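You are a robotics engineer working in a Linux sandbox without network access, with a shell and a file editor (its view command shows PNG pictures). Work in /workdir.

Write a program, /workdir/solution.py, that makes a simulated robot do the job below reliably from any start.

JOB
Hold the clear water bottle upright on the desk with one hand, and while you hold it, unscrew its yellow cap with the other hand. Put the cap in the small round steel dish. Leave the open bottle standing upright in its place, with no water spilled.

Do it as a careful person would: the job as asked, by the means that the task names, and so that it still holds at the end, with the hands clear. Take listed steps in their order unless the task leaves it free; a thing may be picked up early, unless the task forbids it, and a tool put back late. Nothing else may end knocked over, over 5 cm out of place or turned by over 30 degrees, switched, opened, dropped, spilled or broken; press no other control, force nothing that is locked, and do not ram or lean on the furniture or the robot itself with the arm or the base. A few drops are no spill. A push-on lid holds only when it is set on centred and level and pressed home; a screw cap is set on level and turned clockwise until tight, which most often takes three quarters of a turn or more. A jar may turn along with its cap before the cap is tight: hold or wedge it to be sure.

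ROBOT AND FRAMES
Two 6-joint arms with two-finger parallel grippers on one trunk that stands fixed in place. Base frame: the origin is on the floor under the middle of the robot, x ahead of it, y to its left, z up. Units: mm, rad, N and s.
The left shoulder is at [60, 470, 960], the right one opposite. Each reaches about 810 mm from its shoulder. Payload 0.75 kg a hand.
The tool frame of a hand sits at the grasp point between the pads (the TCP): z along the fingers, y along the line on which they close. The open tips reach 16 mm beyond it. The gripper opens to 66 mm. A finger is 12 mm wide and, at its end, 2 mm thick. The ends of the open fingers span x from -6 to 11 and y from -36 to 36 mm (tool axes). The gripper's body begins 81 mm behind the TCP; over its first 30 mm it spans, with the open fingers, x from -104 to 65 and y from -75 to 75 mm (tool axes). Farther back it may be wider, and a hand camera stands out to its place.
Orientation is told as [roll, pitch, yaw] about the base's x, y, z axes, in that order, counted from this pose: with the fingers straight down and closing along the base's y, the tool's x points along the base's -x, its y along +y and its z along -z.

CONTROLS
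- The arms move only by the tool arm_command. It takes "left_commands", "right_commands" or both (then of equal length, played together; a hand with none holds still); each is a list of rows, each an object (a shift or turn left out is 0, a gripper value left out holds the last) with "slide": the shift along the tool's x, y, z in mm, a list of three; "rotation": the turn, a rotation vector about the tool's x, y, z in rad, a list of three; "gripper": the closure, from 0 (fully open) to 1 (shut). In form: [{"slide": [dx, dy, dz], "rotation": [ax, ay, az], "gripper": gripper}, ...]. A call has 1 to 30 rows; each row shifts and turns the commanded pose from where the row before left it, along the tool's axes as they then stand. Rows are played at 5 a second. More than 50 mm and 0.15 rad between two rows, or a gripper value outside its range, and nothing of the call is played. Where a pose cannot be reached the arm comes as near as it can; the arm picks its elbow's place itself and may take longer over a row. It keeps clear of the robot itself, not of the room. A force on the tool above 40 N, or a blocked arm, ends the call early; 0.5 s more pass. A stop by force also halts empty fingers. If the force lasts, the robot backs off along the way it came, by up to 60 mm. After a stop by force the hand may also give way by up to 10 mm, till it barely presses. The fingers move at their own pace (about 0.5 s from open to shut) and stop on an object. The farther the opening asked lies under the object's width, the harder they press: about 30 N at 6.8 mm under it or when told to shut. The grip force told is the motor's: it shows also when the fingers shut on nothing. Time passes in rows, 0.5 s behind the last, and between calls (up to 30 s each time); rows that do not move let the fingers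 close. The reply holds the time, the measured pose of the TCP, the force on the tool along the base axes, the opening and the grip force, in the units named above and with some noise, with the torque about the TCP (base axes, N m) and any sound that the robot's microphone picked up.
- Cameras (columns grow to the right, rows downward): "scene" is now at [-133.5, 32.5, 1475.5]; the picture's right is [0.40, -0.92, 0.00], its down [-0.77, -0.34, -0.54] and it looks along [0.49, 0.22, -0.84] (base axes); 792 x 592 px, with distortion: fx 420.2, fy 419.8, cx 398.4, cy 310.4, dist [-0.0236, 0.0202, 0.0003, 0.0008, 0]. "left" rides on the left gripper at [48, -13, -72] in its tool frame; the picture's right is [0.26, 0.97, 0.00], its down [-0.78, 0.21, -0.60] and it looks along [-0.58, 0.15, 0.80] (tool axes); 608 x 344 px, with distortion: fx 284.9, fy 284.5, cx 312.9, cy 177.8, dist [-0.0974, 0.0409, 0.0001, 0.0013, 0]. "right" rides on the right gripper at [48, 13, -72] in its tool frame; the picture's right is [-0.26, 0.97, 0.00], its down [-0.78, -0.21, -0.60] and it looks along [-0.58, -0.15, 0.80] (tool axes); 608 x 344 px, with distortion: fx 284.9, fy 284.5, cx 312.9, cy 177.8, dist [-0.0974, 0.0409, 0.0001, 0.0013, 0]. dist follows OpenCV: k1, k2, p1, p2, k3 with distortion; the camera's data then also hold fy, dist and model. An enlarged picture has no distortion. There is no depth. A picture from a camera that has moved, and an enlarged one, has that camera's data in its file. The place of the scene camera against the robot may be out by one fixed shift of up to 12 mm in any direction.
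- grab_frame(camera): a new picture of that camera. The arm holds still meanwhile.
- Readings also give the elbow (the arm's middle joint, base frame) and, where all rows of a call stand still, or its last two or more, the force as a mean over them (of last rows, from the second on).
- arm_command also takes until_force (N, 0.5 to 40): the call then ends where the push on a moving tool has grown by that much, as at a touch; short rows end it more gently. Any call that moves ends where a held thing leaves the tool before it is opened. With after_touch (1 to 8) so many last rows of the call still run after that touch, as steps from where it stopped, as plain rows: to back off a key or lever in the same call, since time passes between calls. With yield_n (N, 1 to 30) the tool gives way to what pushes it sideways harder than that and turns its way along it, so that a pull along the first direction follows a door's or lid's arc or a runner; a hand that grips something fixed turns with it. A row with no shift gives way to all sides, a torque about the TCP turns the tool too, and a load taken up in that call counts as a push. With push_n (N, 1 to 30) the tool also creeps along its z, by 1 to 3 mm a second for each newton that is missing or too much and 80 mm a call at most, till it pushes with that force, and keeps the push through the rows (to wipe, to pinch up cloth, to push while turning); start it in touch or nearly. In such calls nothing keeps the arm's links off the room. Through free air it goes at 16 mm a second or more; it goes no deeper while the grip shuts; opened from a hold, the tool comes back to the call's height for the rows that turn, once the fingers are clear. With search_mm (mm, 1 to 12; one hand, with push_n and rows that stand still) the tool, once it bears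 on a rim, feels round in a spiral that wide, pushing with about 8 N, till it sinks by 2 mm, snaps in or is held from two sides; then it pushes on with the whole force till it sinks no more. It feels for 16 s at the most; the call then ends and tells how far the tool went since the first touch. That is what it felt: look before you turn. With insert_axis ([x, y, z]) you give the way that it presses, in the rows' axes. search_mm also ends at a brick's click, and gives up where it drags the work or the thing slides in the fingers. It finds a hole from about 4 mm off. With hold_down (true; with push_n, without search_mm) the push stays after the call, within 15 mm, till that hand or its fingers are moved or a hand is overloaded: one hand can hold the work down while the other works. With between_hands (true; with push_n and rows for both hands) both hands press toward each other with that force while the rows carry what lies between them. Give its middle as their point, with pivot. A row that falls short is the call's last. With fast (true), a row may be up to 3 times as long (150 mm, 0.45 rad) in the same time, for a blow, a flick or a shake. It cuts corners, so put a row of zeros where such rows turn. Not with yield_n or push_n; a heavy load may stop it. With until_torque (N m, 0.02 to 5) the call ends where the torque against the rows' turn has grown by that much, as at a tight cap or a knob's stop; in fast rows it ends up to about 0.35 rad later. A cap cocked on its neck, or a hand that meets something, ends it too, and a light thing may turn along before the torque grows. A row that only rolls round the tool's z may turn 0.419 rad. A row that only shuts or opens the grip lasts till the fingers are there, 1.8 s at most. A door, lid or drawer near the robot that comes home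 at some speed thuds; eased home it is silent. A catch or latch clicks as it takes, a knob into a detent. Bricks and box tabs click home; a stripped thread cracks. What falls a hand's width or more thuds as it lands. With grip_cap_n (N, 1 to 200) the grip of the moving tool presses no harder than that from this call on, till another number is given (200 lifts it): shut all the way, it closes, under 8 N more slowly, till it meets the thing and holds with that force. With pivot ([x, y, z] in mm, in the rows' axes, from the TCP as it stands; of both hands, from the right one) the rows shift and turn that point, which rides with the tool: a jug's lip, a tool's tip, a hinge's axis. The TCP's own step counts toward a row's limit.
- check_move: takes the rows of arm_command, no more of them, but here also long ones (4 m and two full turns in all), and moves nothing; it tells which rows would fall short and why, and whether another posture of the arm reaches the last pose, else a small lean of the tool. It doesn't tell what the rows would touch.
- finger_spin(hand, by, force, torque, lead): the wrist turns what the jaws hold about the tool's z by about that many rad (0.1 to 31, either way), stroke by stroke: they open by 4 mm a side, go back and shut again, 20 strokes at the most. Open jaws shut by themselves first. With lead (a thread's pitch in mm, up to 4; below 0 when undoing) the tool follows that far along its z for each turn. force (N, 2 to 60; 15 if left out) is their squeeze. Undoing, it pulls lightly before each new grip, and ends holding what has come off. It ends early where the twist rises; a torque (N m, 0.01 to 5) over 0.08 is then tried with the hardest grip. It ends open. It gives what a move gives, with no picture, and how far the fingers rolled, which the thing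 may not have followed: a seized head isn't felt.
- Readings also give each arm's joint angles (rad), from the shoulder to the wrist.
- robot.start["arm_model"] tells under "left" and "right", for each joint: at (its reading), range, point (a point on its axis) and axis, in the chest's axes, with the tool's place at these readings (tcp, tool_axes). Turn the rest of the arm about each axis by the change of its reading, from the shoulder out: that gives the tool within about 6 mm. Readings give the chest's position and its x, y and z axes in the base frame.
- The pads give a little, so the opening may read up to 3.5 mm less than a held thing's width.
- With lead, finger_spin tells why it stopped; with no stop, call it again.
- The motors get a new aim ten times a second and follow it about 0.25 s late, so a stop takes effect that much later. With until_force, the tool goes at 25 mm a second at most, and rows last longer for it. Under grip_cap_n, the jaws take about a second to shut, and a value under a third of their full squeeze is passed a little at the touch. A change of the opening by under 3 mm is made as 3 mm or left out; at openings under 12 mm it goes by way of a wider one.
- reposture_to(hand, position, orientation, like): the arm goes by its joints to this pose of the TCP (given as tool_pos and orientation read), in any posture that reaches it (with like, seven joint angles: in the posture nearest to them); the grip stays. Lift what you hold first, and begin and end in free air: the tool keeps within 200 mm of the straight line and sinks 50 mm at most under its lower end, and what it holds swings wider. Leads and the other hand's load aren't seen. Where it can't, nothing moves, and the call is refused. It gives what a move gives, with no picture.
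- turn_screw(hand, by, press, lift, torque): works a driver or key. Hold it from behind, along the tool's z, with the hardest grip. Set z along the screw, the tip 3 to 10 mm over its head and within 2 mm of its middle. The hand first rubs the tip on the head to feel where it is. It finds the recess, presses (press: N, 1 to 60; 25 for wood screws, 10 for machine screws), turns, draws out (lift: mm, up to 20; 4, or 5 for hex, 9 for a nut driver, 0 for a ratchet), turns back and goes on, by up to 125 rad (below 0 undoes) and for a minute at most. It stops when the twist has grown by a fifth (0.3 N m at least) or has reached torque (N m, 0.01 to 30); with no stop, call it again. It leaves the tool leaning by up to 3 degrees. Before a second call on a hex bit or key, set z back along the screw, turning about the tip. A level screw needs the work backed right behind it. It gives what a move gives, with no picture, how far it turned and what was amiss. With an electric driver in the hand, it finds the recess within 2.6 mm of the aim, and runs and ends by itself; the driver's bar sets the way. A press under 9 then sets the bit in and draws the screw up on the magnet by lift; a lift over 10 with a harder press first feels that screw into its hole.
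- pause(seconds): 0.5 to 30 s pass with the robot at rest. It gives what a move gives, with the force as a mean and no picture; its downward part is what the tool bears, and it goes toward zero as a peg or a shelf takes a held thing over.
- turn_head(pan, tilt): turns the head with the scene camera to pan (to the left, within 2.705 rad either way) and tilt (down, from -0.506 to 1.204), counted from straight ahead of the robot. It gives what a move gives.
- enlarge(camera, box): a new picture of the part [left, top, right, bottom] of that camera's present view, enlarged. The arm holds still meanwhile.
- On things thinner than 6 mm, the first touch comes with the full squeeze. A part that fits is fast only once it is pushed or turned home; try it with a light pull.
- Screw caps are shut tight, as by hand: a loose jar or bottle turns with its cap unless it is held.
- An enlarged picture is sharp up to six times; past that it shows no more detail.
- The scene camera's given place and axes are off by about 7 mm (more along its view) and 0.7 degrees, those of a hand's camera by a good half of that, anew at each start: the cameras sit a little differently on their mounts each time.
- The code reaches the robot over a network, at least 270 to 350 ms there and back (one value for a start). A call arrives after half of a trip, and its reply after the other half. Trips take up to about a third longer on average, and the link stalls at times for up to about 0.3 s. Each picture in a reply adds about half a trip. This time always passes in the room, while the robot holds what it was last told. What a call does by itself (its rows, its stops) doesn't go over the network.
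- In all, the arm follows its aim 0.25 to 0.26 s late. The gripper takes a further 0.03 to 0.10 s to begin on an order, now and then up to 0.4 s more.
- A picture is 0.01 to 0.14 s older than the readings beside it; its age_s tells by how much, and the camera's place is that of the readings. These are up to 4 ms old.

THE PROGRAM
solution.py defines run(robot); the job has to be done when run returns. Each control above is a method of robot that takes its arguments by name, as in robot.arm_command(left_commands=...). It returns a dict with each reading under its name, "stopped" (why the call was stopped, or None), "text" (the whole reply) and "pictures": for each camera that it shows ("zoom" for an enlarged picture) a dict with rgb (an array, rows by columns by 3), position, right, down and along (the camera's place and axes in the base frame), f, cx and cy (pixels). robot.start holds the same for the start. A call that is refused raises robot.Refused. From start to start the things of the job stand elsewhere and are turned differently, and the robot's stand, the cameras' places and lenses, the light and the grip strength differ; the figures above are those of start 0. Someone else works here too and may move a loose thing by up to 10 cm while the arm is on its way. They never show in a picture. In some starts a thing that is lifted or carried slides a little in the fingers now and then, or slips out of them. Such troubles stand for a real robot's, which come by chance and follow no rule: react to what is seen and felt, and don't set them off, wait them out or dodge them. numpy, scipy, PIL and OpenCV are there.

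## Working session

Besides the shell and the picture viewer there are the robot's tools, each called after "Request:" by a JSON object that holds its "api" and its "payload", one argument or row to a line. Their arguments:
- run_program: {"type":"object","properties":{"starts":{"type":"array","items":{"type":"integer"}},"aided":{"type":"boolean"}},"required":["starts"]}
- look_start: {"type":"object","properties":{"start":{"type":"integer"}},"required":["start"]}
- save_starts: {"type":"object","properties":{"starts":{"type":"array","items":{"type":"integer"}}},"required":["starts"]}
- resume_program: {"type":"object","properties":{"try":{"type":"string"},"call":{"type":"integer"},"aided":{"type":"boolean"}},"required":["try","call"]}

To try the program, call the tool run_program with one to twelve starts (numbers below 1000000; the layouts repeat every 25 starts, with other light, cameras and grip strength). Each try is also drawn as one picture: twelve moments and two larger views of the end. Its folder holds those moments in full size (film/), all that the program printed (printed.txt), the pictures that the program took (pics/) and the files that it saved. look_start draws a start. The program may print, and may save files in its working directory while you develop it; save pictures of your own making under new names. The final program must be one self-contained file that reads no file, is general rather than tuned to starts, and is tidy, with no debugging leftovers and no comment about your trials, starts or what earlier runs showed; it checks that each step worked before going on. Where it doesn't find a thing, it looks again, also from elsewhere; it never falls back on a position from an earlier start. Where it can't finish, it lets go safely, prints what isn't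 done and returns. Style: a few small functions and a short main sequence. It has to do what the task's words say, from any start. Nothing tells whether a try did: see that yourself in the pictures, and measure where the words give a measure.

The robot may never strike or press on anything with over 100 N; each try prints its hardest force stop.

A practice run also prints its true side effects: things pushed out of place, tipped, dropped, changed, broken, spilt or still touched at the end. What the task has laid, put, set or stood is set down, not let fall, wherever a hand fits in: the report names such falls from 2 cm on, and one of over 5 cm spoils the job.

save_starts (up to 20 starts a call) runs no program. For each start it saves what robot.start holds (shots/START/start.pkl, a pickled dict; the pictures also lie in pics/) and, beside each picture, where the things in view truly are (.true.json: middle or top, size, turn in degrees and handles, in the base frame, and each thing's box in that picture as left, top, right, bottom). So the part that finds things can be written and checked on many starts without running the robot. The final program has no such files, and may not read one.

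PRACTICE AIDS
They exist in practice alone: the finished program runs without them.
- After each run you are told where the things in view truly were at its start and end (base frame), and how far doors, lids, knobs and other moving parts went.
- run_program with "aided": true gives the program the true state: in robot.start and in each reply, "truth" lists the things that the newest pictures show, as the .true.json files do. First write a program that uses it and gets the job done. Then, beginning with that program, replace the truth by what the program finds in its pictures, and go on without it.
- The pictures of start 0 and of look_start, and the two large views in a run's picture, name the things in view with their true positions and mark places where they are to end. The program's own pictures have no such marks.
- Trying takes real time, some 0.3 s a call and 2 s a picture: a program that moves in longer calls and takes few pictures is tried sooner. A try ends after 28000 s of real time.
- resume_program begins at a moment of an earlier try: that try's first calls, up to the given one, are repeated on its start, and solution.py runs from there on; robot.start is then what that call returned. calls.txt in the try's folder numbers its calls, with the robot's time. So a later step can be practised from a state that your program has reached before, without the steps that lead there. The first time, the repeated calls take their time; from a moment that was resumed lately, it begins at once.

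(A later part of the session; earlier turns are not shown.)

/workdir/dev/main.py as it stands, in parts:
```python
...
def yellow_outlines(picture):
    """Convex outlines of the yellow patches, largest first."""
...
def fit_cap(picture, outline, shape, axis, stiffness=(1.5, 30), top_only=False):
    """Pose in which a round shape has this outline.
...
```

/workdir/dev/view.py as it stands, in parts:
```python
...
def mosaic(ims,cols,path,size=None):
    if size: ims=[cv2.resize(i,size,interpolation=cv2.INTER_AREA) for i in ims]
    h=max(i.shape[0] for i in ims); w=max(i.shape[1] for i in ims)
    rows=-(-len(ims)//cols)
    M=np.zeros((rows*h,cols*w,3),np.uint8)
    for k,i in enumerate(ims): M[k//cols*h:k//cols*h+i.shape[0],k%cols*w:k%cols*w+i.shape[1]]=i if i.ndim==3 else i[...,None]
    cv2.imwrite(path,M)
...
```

```bash
cd /workdir && cat dev/wrap.py dev/build.sh dev/view.py; ls runs; ls runs/012_start2/pics runs/012_start5/pics; cat runs/012_start2/printed.txt | cut -c1-250
```

```text
# ================= development logging (not part of the final program)
import pickle as _pk, functools as _ft, traceback as _tb, time as _time
np.set_printoptions(precision=1, suppress=True, linewidth=220)
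_LOG = []
def _tr(r):
    out = []
    for t in r.get('truth', []):
        if t['name'] in ('water bottle','lid','steel screw dish'): out.append(f"{t['name'][0]}{[round(v) for v in t['centre']]} y{t.get('yaw',0):.0f} t{t.get('tilt')}")
    return ' '.join(out)
class _Proxy:
    def __init__(s, robot): s._r = robot; s.start = robot.start; s.Refused = robot.Refused; s.n = 0
    def __getattr__(s, name):
        def call(**k):
            r = getattr(s._r, name)(**k); s.n += 1; s.last = r
            _LOG.append((name, k, r))
            extra = [l for l in r['text'].split('\n') if not l.startswith(('time', 'left_', 'right_', 'chest', 'head')) and 'joints allow' not in l and 'stops so far' not in l and 'stopped in' not in l] if name in ('arm_command', 'reposture_to') else ''
            if name in ('grab_frame', 'enlarge'): print(f'#{s.n} PIC {k["camera"]}', _tr(r), flush=True)
            elif r['stopped'] or extra: print(f'#{s.n} !! {name} stopped={r["stopped"]}', extra)
            return r
        return call
def _fmt(v):
    if isinstance(v, Hand): return v.name
    if isinstance(v, Cap): return f'Cap({v.place}, ax{np.degrees(v.axis[:2])}, {v.misfit:.2f})'
    if isinstance(v, (tuple, list)): return '(' + ', '.join(map(_fmt, v)) + ')'
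    if isinstance(v, np.ndarray) and v.shape == (3, 3): return f'rot(z={np.degrees(np.arctan2(-v[0,1],v[1,1])):.0f},t={np.degrees(np.arccos(-v[2,2])):.0f})'
    if isinstance(v, float): return f'{v:.2f}'
    return str(v)
def _trace(name):
    f = globals().get(name)
    if f is None: return
    @_ft.wraps(f)
    def g(*a, **k):
        t = _time.process_time(); r = f(*a, **k)
        _LOG.append(('fn:' + name, [x for x in a if isinstance(x, (dict, np.ndarray, float, int))] + [k], tuple(r) if isinstance(r, Cap) else r if isinstance(r, (np.ndarray, float)) else None))
        print(f'   {name} -> {_fmt(r)}  [{_time.process_time() - t:.1f}s]'); return r
    globals()[name] = g
for _n in ('find_dish match_edges find_cap spot_cap find_loose_cap plan_strokes yellow_length comes_off hold_bottle unscrew '
           'put_in_dish pick_up close_in spot_loose_cap').split(): _trace(_n)
def _trace_m(name):
    f = getattr(Hand, name)
    def g(s, *a, **k):
        r = f(s, *a, **k); L = s.robot.last
        if name == 'grip': print(f'#{s.robot.n} {s.name} grip {a} {k} -> w={s.width} F={L[s.name + "_gripper_force"]} at {s.point}')
        else: print(f'#{s.robot.n} t={L["time"]:.0f} {s.name[0]} {name} {a[0]} {_fmt(s.rot)} err {s.point - a[0]} lag {(s.lag.T * 1000).round().astype(int).tolist()} s{s.sense} F{L[s.name + "_wrist_force"]} Tz {L[s.name + "_torque"][2]} w{s.width}' + ('' if k.get('free', True) else ' CONTACT'))
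        return r
    setattr(Hand, name, g)
for _n in ('move', 'swing', 'grip'): _trace_m(_n)
_run = run
def run(robot):
    print('start', _tr(robot.start)); _LOG.append(('start', {}, robot.start))
    try: _run(_Proxy(robot))
    except Exception: print(_tb.format_exc())
    _pk.dump(_LOG, open('log.pkl', 'wb'))
#!/bin/bash
cd /workdir; cat dev/main.py dev/wrap.py > solution.py; python3 -m py_compile solution.py && echo built
import cv2,numpy as np
def mosaic(ims,cols,path,size=None):
    if size: ims=[cv2.resize(i,size,interpolation=cv2.INTER_AREA) for i in ims]
    h=max(i.shape[0] for i in ims); w=max(i.shape[1] for i in ims)
    rows=-(-len(ims)//cols)
    M=np.zeros((rows*h,cols*w,3),np.uint8)
    for k,i in enumerate(ims): M[k//cols*h:k//cols*h+i.shape[0],k%cols*w:k%cols*w+i.shape[1]]=i if i.ndim==3 else i[...,None]
    cv2.imwrite(path,M)
if __name__=='__main__':
    import sys
    cols=int(sys.argv[1]); sc=float(sys.argv[2])
    ims=[]
    for f in sys.argv[3:]:
        i=cv2.imread(f); i=cv2.resize(i,None,fx=sc,fy=sc,interpolation=cv2.INTER_AREA)
        cv2.putText(i,'/'.join(f.split('/')[-3::2]),(3,14),0,0.5,(0,255,255),1); ims.append(i)
    mosaic(ims,cols,'/tmp/a.png')
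003_start0
004_start8
005_start8
006_start8
007_start8
008_start8
009_start2
010_start6
011_start6
012_start2
012_start5
012_start6
runs/012_start2/pics:
000_left.json
000_left.png
000_right.json
000_right.png
000_scene.json
000_scene.png
006_scene.json
006_scene.png
008_scene.json
008_scene.png
013_right.json
013_right.png
015_right.json
015_right.png
018_right.json
018_right.png
020_right.json
020_right.png
022_right.json
022_right.png
027_scene.json
027_scene.png
031_right.json
031_right.png
033_right.json
033_right.png
038_scene.json
038_scene.png
042_right.json
042_right.png
044_right.json
044_right.png
047_right.json
047_right.png
049_right.json
049_right.png
054_scene.json
054_scene.png
058_right.json
058_right.png
060_right.json
060_right.png
063_right.json
063_right.png
065_right.json
065_right.png

runs/012_start5/pics:
000_left.json
000_left.png
000_right.json
000_right.png
000_scene.json
000_scene.png
007_scene.json
007_scene.png
009_scene.json
009_scene.png
013_left.json
013_left.png
015_left.json
015_left.png
017_left.json
017_left.png
020_left.json
020_left.png
022_left.json
022_left.png
027_scene.json
027_scene.png
032_left.json
032_left.png
034_left.json
034_left.png
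037_left.json
037_left.png
039_left.json
039_left.png
049_left.json
049_left.png
057_right.json
057_right.png
063_right.json
063_right.png
074_right.json
074_right.png
085_right.json
085_right.png
096_right.json
096_right.png
108_right.json
108_right.png
118_right.json
118_right.png
start w[419, 162, 856] y106 t0 l[419, 162, 960] y106 t0
   match_edges -> ([-0.4 -1.9 -0.7], 0.69)  [0.8s]
   match_edges -> ([ 2.3 -0.9 -4.2], 0.64)  [0.5s]
#1 t=2 l swing [ 290.  400. 1130.] rot(z=-17,t=0) err [ 5.7 -1.2 -5.2] lag [[2, -2], [25, 6], [12, -3]] s[0 0 1] F[12.1, -3.6, 8.1] Tz 0.02 w66.0
#2 t=4 r move [ 393.7 -469.6 1090. ] rot(z=0,t=1) err [1.7 0.3 2.9] lag [[3, -2], [30, 2], [7, -4]] s[0 1 0] F[-10.9, -0.3, -10.1] Tz 0.0 w66.0
#3 t=6 r swing [ 290. -400. 1130.] rot(z=17,t=0) err [ 6.6  0.  -5.3] lag [[3, -10], [26, 2], [7, -4]] s[1 0 1] F[11.4, 2.7, 7.7] Tz -0.05 w66.0
#5 PIC scene w[419, 162, 856] y106 t0 l[419, 162, 960] y106 t0
   match_edges -> ([ 502.7 -129.   757.3], 0.81)  [0.3s]
   find_dish -> [ 507.2 -129.9  752. ]  [0.3s]
#7 PIC scene w[419, 162, 856] y106 t0 l[419, 162, 960] y106 t0
   spot_cap -> Cap([393.4 159.6 966. ], ax[21.6  7. ], 3.12)  [0.1s]
#8 t=13 r swing [ 296.3  -23.9 1076. ] rot(z=62,t=81) err [ 1.1 -0.9 -1.1] lag [[3, -2], [26, -1], [7, -2]] s[1 1 1] F[0.5, 2.5, 8.3] Tz -0.02 w66.0
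#9 t=16 r move [315.9  13.1 956. ] rot(z=62,t=83) err [-2.2 -0.6 -4.6] lag [[3, -1], [26, 1], [12, -2]] s[1 1 0] F[-5.6, -11.0, 5.8] Tz -0.08 w66.0
#10 t=17 r move [315.9  13.1 956. ] rot(z=62,t=83) err [ 0.9 -0.9 -2.5] lag [[2, -1], [36, 1], [16, -2]] s[0 0 0] F[-2.1, -2.3, -10.3] Tz -0.08 w66.0
#11 PIC right w[419, 162, 856] y106 t0 l[419, 162, 960] y106 t0 s[530, -130, 760] y-90 t0
   find_cap -> Cap([433.  176.2 973.8], ax[-2.5 -3.2], 0.35)  [0.0s]
#12 t=20 r move [389.9 101.4 963.8] rot(z=60,t=83) err [ 1.4 -0.6  0.5] lag [[-3, -3], [36, 7], [19, -2]] s[0 1 0] F[-8.6, -15.3, 2.8] Tz 0.07 w66.0
#13 PIC right w[419, 162, 856] y106 t0 l[419, 162, 960] y106 t0 s[530, -130, 760] y-90 t0
   find_cap -> Cap([422.5 163.9 970.1], ax[-3.1 -2.7], 0.18)  [0.0s]
#14 t=22 r move [401.8 127.7 960.1] rot(z=60,t=83) err [1.2 0.2 1.2] lag [[-3, -4], [36, 7], [15, -2]] s[1 1 0] F[-9.0, -17.9, 2.9] Tz -0.06 w66.0
#15 PIC right w[419, 162, 856] y106 t0 l[419, 162, 960] y106 t0 s[530, -130, 760] y-90 t0
   find_cap -> Cap([421.9 163.3 969.4], ax[-3.  -2.9], 0.26)  [0.1s]
#16 t=25 r move [418.5 157.3 959.4] rot(z=60,t=83) err [-1.6 -0.1 -0.1] lag [[-1, -1], [36, 3], [20, -2]] s[1 1 0] F[-9.9, -19.7, 3.0] Tz -0.01 w66.0
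#17 PIC right w[419, 162, 856] y106 t0 l[419, 162, 960] y106 t0 s[530, -130, 760] y-90 t0
   find_cap -> Cap([421.5 163.4 969.6], ax[-1.9 -2.1], 0.26)  [0.1s]
#18 t=27 r move [432.8 183.2 959.6] rot(z=60,t=83) err [-1.7  0.4 -0.7] lag [[2, -1], [36, 3], [23, -2]] s[0 1 0] F[-13.3, -21.3, 2.3] Tz -0.01 w66.0
#19 PIC right w[419, 162, 856] y106 t0 l[419, 162, 960] y106 t0 s[530, -130, 760] y-90 t0
   find_cap -> None  [0.1s]
   close_in -> None  [0.4s]
#20 t=30 r move [ 431.1  183.7 1090. ] rot(z=60,t=83) err [ 2.3  2.  -9.2] lag [[-1, -1], [54, 3], [12, -2]] s[0 0 0] F[-0.4, -1.3, -9.4] Tz -0.02 w66.0
#21 t=33 r swing [ 290. -400. 1130.] rot(z=17,t=0) err [ 5.4  2.  -5.3] lag [[2, -1], [28, 3], [12, -5]] s[0 0 1] F[11.3, 4.7, 8.1] Tz -0.05 w66.0
#23 PIC scene w[419, 162, 856] y106 t0 l[419, 162, 960] y106 t0
   spot_cap -> Cap([393.4 159.6 966. ], ax[21.8  7.2], 3.14)  [0.0s]
#24 t=38 r swing [ 296.3  -23.9 1076. ] rot(z=62,t=81) err [ 1.2 -0.4 -1.3] lag [[2, -2], [28, 1], [12, -2]] s[1 1 1] F[0.3, 0.4, 7.4] Tz -0.05 w66.0
#25 t=41 r move [315.8  13.1 956. ] rot(z=62,t=83) err [-1.6  0.5 -1.7] lag [[2, -4], [28, 1], [13, -2]] s[1 1 0] F[-6.0, -10.2, 7.1] Tz 0.05 w66.0
#26 PIC right w[419, 162, 856] y106 t0 l[419, 162, 960] y106 t0 s[530, -130, 760] y-90 t0
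   find_cap -> Cap([440.7 186.8 976. ], ax[ 0.3 -0.6], 0.47)  [0.0s]
#27 t=44 r move [397.4 112.1 966. ] rot(z=60,t=83) err [ 2.  -0.2 -0.5] lag [[1, -4], [28, 8], [12, -2]] s[0 1 0] F[-10.0, -16.2, 2.0] Tz 0.02 w66.0
#28 PIC right w[419, 162, 856] y106 t0 l[419, 162, 960] y106 t0 s[530, -130, 760] y-90 t0
   find_cap -> Cap([422.2 163.2 969.6], ax[-2.4 -2.9], 0.22)  [0.0s]
   close_in -> None  [0.1s]
#29 t=47 r move [ 399.3  111.8 1090. ] rot(z=60,t=83) err [  0.7   1.6 -13.3] lag [[1, -4], [45, 8], [12, -2]] s[0 0 0] F[-0.6, 0.2, -9.7] Tz -0.04 w66.0
#30 t=50 r swing [ 290. -400. 1130.] rot(z=17,t=0) err [ 5.3  2.1 -5.8] lag [[2, -4], [25, 8], [12, -1]] s[0 0 1] F[12.5, 5.4, 8.0] Tz -0.09 w66.0
#32 PIC scene w[419, 162, 856] y106 t0 l[419, 162, 960] y106 t0
   spot_cap -> Cap([393.4 159.6 966. ], ax[21.8  7.2], 3.14)  [0.1s]
#33 t=56 r swing [ 296.3  -23.9 1076. ] rot(z=62,t=81) err [ 1.2 -0.1 -1.1] lag [[2, -2], [25, 1], [12, -4]] s[1 1 1] F[1.5, 1.1, 7.4] Tz 0.06 w66.0
#34 t=59 r move [315.8  13.1 956. ] rot(z=62,t=83) err [-0.5 -0.1 -0.6] lag [[2, -5], [25, 2], [14, -4]] s[1 1 0] F[-5.6, -12.5, 6.0] Tz 0.07 w66.0
#35 PIC right w[419, 162, 856] y106 t0 l[419, 162, 960] y106 t0 s[530, -130, 760] y-90 t0
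   find_cap -> Cap([437.  181.8 975.1], ax[-1.1 -2.7], 0.20)  [0.0s]
#36 t=62 r move [393.7 107.  965.1] rot(z=60,t=83) err [ 0.2 -0.1  0.1] lag [[3, -5], [25, 4], [15, -4]] s[0 1 0] F[-10.4, -15.5, 2.0] Tz -0.05 w66.0
#37 PIC right w[419, 162, 856] y106 t0 l[419, 162, 960] y106 t0 s[530, -130, 760] y-90 t0
   find_cap -> Cap([422.6 163.3 969.3], ax[-0.9 -2.1], 0.19)  [0.0s]
#38 t=64 r move [401.8 127.2 959.3] rot(z=60,t=83) err [-2.1  0.2  0.9] lag [[3, -1], [25, 0], [19, -4]] s[1 1 0] F[-9.2, -16.3, 4.0] Tz -0.02 w66.0
#39 PIC right w[419, 162, 856] y106 t0 l[419, 162, 960] y106 t0 s[530, -130, 760] y-90 t0
   find_cap -> Cap([421.9 162.8 969.3], ax[-2.8 -3.5], 0.25)  [0.1s]
#40 t=66 r move [418.5 156.7 959.3] rot(z=60,t=83) err [ 1.4  0.  -2.4] lag [[1, -1], [25, 8], [16, -4]] s[0 1 0] F[-11.9, -19.4, 2.5] Tz 0.01 w66.0
#41 PIC right w[419, 162, 856] y106 t0 l[419, 162, 960] y106 t0 s[530, -130, 760] y-90 t0
   find_cap -> None  [0.1s]
   close_in -> None  [0.3s]
#42 t=69 r move [ 419.9  156.8 1090. ] rot(z=60,t=83) err [  2.5   2.3 -19.5] lag [[0, -1], [52, 8], [16, -4]] s[0 0 0] F[-0.6, -1.4, -9.7] Tz 0.01 w66.0
#43 t=72 r swing [ 290. -400. 1130.] rot(z=17,t=0) err [ 4.8  3.1 -5.6] lag [[8, -1], [22, 8], [16, 0]] s[0 0 1] F[11.7, 5.2, 7.9] Tz 0.03 w66.0
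#45 PIC scene w[419, 162, 856] y106 t0 l[419, 162, 960] y106 t0
   spot_cap -> Cap([393.4 159.6 966. ], ax[21.6  7. ], 3.12)  [0.0s]
#46 t=78 r swing [ 296.3  -23.9 1076. ] rot(z=62,t=81) err [ 1.4 -0.9 -1.3] lag [[8, -3], [22, 1], [16, 0]] s[1 1 1] F[1.0, 1.9, 7.4] Tz -0.07 w66.0
#47 t=80 r move [315.9  13.1 956. ] rot(z=62,t=83) err [-1.2  2.  -0.8] lag [[8, -3], [22, 4], [11, 0]] s[1 1 0] F[-5.4, -12.1, 5.8] Tz 0.03 w66.0
#48 PIC right w[419, 162, 856] y106 t0 l[419, 162, 960] y106 t0 s[530, -130, 760] y-90 t0
   find_cap -> Cap([434.5 178.  974.4], ax[-1.9 -2.8], 0.31)  [0.0s]
#49 t=84 r move [391.3 103.3 964.4] rot(z=60,t=83) err [ 3.7 -1.8 -0.7] lag [[4, -3], [22, 7], [12, 0]] s[0 1 0] F[-9.8, -15.8, 3.3] Tz -0.01 w66.0
#50 PIC right w[419, 162, 856] y106 t0 l[419, 162, 960] y106 t0 s[530, -130, 760] y-90 t0
   find_cap -> Cap([422.1 162.8 969.9], ax[-2.5 -4.2], 0.39)  [0.1s]
#51 t=86 r move [401.4 126.7 959.9] rot(z=60,t=83) err [-1.4  1.2  0.7] lag [[4, -1], [22, 7], [10, 0]] s[1 1 0] F[-8.8, -17.3, 2.8] Tz -0.01 w66.0
#52 PIC right w[419, 162, 856] y106 t0 l[419, 162, 960] y106 t0 s[530, -130, 760] y-90 t0
   find_cap -> Cap([421.7 163.  969.5], ax[-2.3 -2.5], 0.14)  [0.1s]
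#53 t=88 r move [418.3 156.9 959.5] rot(z=60,t=83) err [ 0.5 -0.6 -0.9] lag [[1, -1], [22, 7], [10, 0]] s[0 1 0] F[-12.7, -19.0, 3.7] Tz -0.01 w66.0
#54 PIC right w[419, 162, 856] y106 t0 l[419, 162, 960] y106 t0 s[530, -130, 760] y-90 t0
   find_cap -> None  [0.1s]
   close_in -> None  [0.3s]
#55 t=90 r move [ 418.8  156.4 1090. ] rot(z=60,t=83) err [  3.    2.3 -22.1] lag [[0, -1], [52, 7], [13, 0]] s[0 0 0] F[1.1, -1.6, -9.1] Tz 0.02 w66.0
#56 t=94 r swing [ 290. -400. 1130.] rot(z=17,t=0) err [ 4.6  2.2 -5.4] lag [[5, -1], [23, 7], [13, -1]] s[0 0 1] F[9.0, 3.6, 5.3] Tz -0.02 w66.0
Not done: the bottle can't be gripped.
```

```bash
cd /workdir && sed -n 300,380p dev/main.py; python3 dev/view.py 3 0.8 runs/012_start2/pics/{008_scene,013_right,018_right,020_right,022_right,049_right}.png
```

```text
    def learn(self, ordered):
        """Note the lags after a free move, and as droop the part of the error that they don't explain."""
        low, high = LAG_LIMITS[:, self.sense, range(3)]
        lag = np.clip(self.angles - ordered, low, high)
        self.lag[self.sense, range(3)] = lag
        self.lag = np.array([np.maximum(self.lag[0], lag), np.minimum(self.lag[1], lag)])
        self.droop = np.clip(self.point - self.links(ordered + lag)[1] - self.rot @ (PAD - WRIST), -15, 15)

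    def path_to(self, point, rot, pace):
        """Rows for a straight move with the lags allowed for, and the joint angles that the last one orders."""
        turn = Rotation.from_matrix(rot @ self.rot.T).as_rotvec()
        count = int(max(norm(point - self.point), norm(turn) * 200) / pace) + 1
        rows, last = [], self.angles
        for share in np.arange(1, count + 1) / count:
            axes = turned(turn * share) @ self.rot
            place = self.within_reach(self.point + (point - self.point) * share - self.droop, axes, 599.)
            wanted = self.solve(place + axes @ (WRIST - PAD))
            self.sense, last = np.where(abs(wanted - last) > 5e-4, wanted > last, self.sense), wanted
            ordered = np.minimum(wanted - self.lag[self.sense, range(3)], [3, SHOULDER_LIMIT, 2.88])
            _, wrist, forearm = self.links(ordered)
            axes = forearm @ self.links(wanted)[2].T @ axes
            rows += self.rows_to(wrist - axes @ WRIST, axes)
        return rows, ordered

    def move(self, point, rot=None, pace=25, free=True):
        """Go straight to a pose at so many mm a row; not free means in touch with something."""
        rot = self.rot if rot is None else rot
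        for slower in (1, 2, 3):
            rows, ordered = self.path_to(point, rot, pace / slower)
            self.rot = rot
            if self.send(rows + [{}]):
                if free:
                    self.learn(ordered)
                return
        raise Failed(f'the {self.name} arm is blocked')

    def settle(self, point, rot=None, within=2., pace=15):
        """Go to a pose and correct until the reading agrees."""
        for _ in range(8):
            self.move(point, rot, pace)
            if norm(point - self.point) < within:
                return

    def swing(self, point, rot):
        """Go to a pose in free air by the joints."""
        tcp, before = point - rot @ PAD, self.angles
        with warnings.catch_warnings():
            warnings.simplefilter('ignore')
            orientation = Rotation.from_matrix(rot * [-1, 1, -1]).as_euler('xyz')
        self.read(self.robot.reposture_to(hand=self.name, position=tcp.tolist(), orientation=orientation.tolist(),
                                          like=(self.joints * [1, 1, 1, 1, 0, 1, 0]).tolist()))
        ordered = self.solve(tcp + rot @ WRIST)
        self.aim, self.rot, self.sense = (tcp, rot), rot, (ordered > before).astype(int)
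        self.learn(ordered)

    def grip(self, opening, force=200):
        self.send([{'gripper': 1 - opening / OPEN}, {}, {}], grip_cap_n=force)

    def rise(self, height=TRAVEL):
        if self.point[2] < height - 10:
            self.move(self.within_reach(np.r_[self.point[:2], height], self.rot))

    def park(self):
        self.rise(TRAVEL + 30)
        place = np.array([290, 400 * self.side, 1130.])
        self.swing(place, frame(self.heading_to(place), 0))

    def has_cap(self):
        return 9 < self.width < 34


def search(robot, hands, detect, what):
    """Look for a thing with the scene camera, then from above with these hands' cameras."""
    for pan, tilt in ((0, .85), (-.35, .95), (.35, .95)):
        robot.turn_head(pan=pan, tilt=tilt)
        found = detect(robot.grab_frame(camera='scene')['pictures']['scene'])
        if found is not None:
            return found
    for hand in hands:
        for x, y in ((400, 260), (420, 80), (400, 420)):
            place = np.array([x, y * hand.side, TRAVEL + 20])
```

View /tmp/a.png

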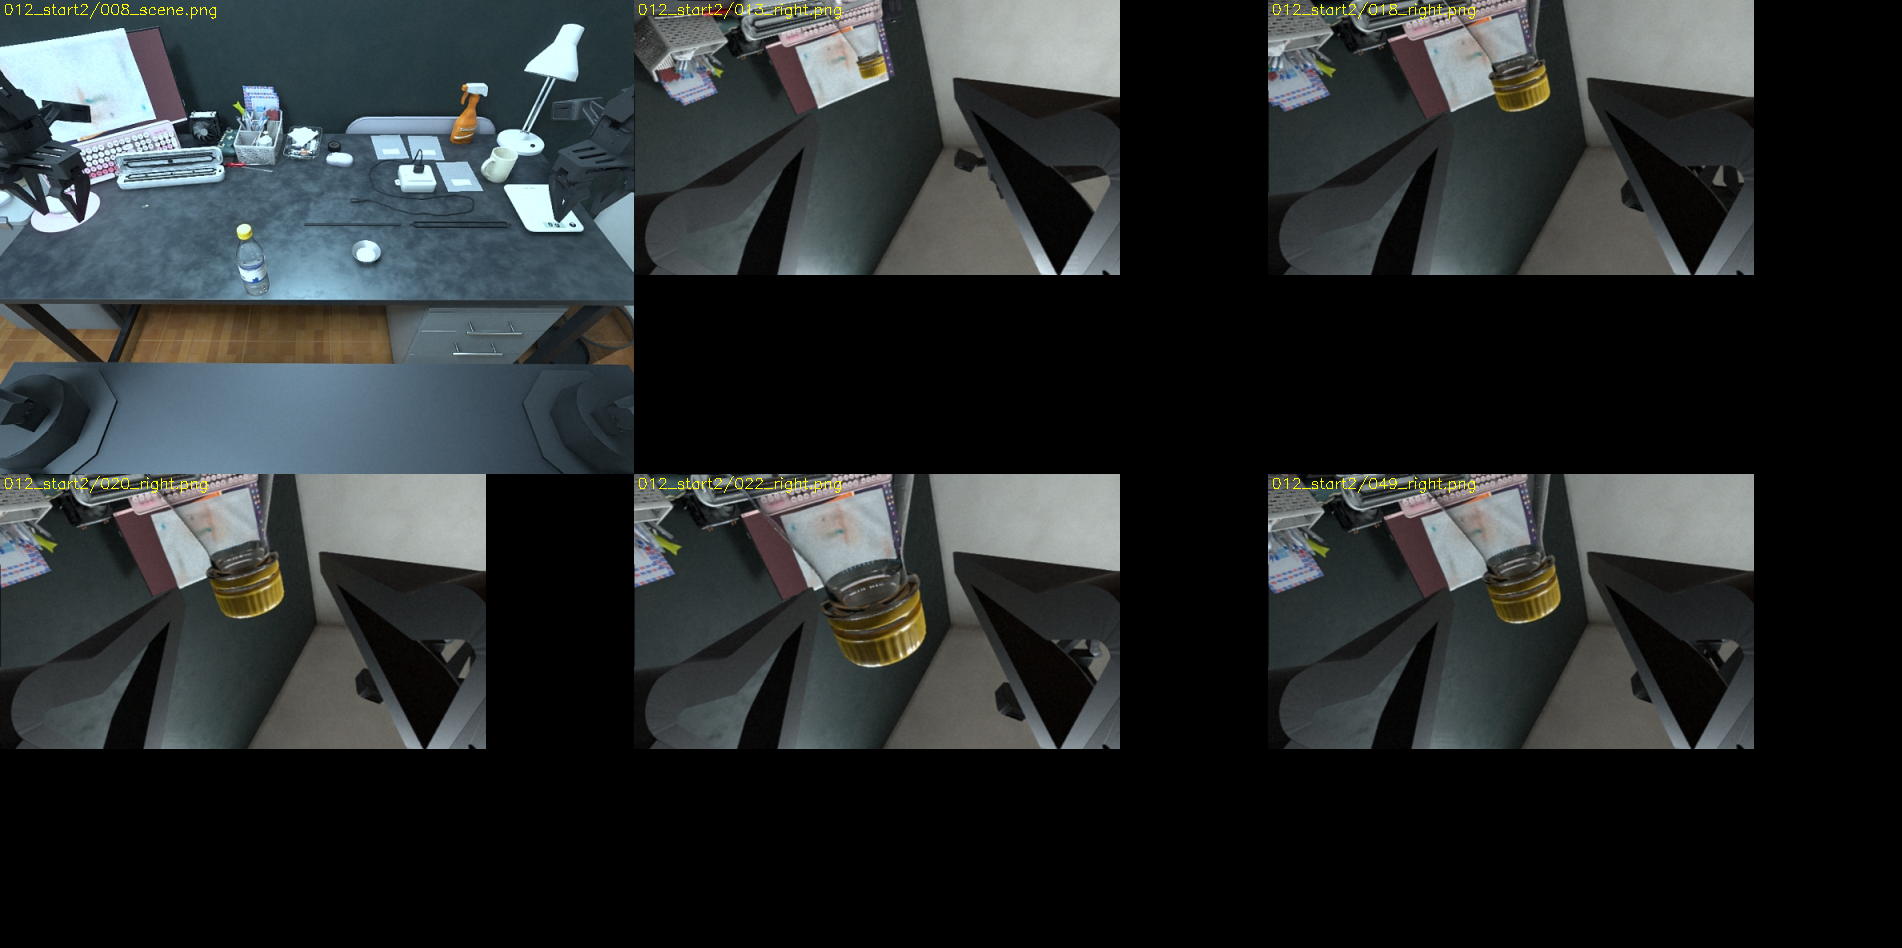

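```bash
cd /workdir && cat > /tmp/t3.py <<'EOF'
import sys,pickle,cv2,numpy as np
sys.path.insert(0,'dev')
import main as M
from view import mosaic
L=pickle.load(open('runs/012_start2/log.pkl','rb'))
ims=[]
for name,a,r in L:
    if name=='fn:find_cap' and r is None:
        p=a[0]; near=a[1]
        os_=M.yellow_outlines(p)
        im=p['rgb'][...,::-1].copy()
        for o in os_[:3]:
            c=M.fit_cap(p,o,M.CAP_ON_BOTTLE,M.UP,top_only=True); print(c, near)
            cv2.polylines(im,[o.astype(np.int32)],True,(0,0,255),1)
        rgb=cv2.GaussianBlur(p['rgb'],(0,0),.8)
        h,s,v=cv2.split(cv2.cvtColor(rgb,cv2.COLOR_RGB2HSV))
        y=np.clip(rgb[...,:2].min(2).astype(int)-rgb[...,2],0,255).astype(np.uint8)
        cr=lambda i: cv2.resize(i[70:260,200:420],None,fx=2,fy=2,interpolation=cv2.INTER_NEAREST)
        ims+=[cr(im),cr(np.clip(h.astype(int)*5,0,255).astype(np.uint8)),cr(s),cr(np.clip(y.astype(int)*2,0,255).astype(np.uint8))]
        print(rgb[190,250:370:6].tolist())
mosaic(ims[:8],4,'/tmp/a.png')
EOF
python3 /tmp/t3.py
```

```text
Cap(place=array([ 442.04511904,  197.07141595, 1001.91095606]), axis=array([ 0.16754618, -0.11536084,  0.9790915 ]), misfit=np.float64(2.3283949895142966)) [421.5201693  163.39588573 969.60235939]
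Cap(place=array([1337.68661002,  358.41017455,  911.86793908]), axis=array([-0.12872616,  0.5248435 ,  0.84140886]), misfit=np.float64(0.42583990087325985)) [421.5201693  163.39588573 969.60235939]
Cap(place=array([ 676.61557183,  349.20913623, 1173.42453238]), axis=array([-0.38419466,  0.49177327,  0.78137924]), misfit=np.float64(2.1870066906291137)) [421.5201693  163.39588573 969.60235939]
[[76, 61, 18], [70, 56, 7], [57, 44, 5], [54, 42, 7], [53, 42, 8], [57, 44, 12], [54, 40, 9], [51, 39, 6], [69, 55, 12], [127, 108, 48], [87, 74, 35], [63, 59, 47], [77, 61, 40], [90, 61, 15], [106, 86, 36], [217, 211, 185], [169, 149, 80], [143, 120, 47], [159, 135, 45], [120, 105, 49]]
Cap(place=array([442.33186849, 200.80367366, 993.44781235]), axis=array([ 0.09380833, -0.05929976,  0.99382269]), misfit=np.float64(1.925085789453905)) [421.94395952 162.7784041  969.30775996]
Cap(place=array([ 608.9189034 ,  330.43121978, 1090.81946593]), axis=array([ 0.57894512, -0.55727078,  0.59520738]), misfit=np.float64(1.8599865434332892)) [421.94395952 162.7784041  969.30775996]
Cap(place=array([1432.11243402,  389.78714317,  910.40236754]), axis=array([-0.14848828,  0.54747184,  0.82354467]), misfit=np.float64(0.5560219520379496)) [421.94395952 162.7784041  969.30775996]
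[[46, 56, 55], [45, 54, 54], [45, 52, 53], [47, 54, 52], [43, 51, 50], [42, 50, 50], [40, 49, 48], [39, 48, 48], [36, 44, 44], [37, 45, 43], [36, 44, 43], [37, 44, 43], [34, 42, 40], [34, 42, 41], [32, 38, 38], [27, 34, 33], [29, 34, 34], [27, 31, 31], [24, 29, 28], [26, 31, 29]]
Cap(place=array([436.92993778, 196.30082445, 988.14413529]), axis=array([-0.20918702,  0.1258356 ,  0.96974543]), misfit=np.float64(2.8722476767970324)) [421.71002998 162.97182734 969.54123912]
Cap(place=array([ 581.64059578,  304.61406945, 1063.83947509]), axis=array([ 0.59457336, -0.56077291,  0.57620852]), misfit=np.float64(1.9138659749541866)) [421.71002998 162.97182734 969.54123912]
Cap(place=array([1439.90079443,  392.9517047 ,  910.52596788]), axis=array([-0.15961249,  0.48761669,  0.85834365]), misfit=np.float64(0.46607728339621735)) [421.71002998 162.97182734 969.54123912]
[[45, 54, 54], [46, 54, 54], [45, 53, 52], [46, 54, 54], [42, 51, 51], [41, 50, 49], [39, 48, 48], [37, 45, 45], [40, 49, 48], [38, 45, 44], [35, 42, 42], [34, 41, 40], [36, 44, 43], [35, 43, 41], [30, 38, 37], [29, 35, 35], [27, 32, 32], [24, 32, 31], [26, 32, 30], [26, 31, 29]]
```

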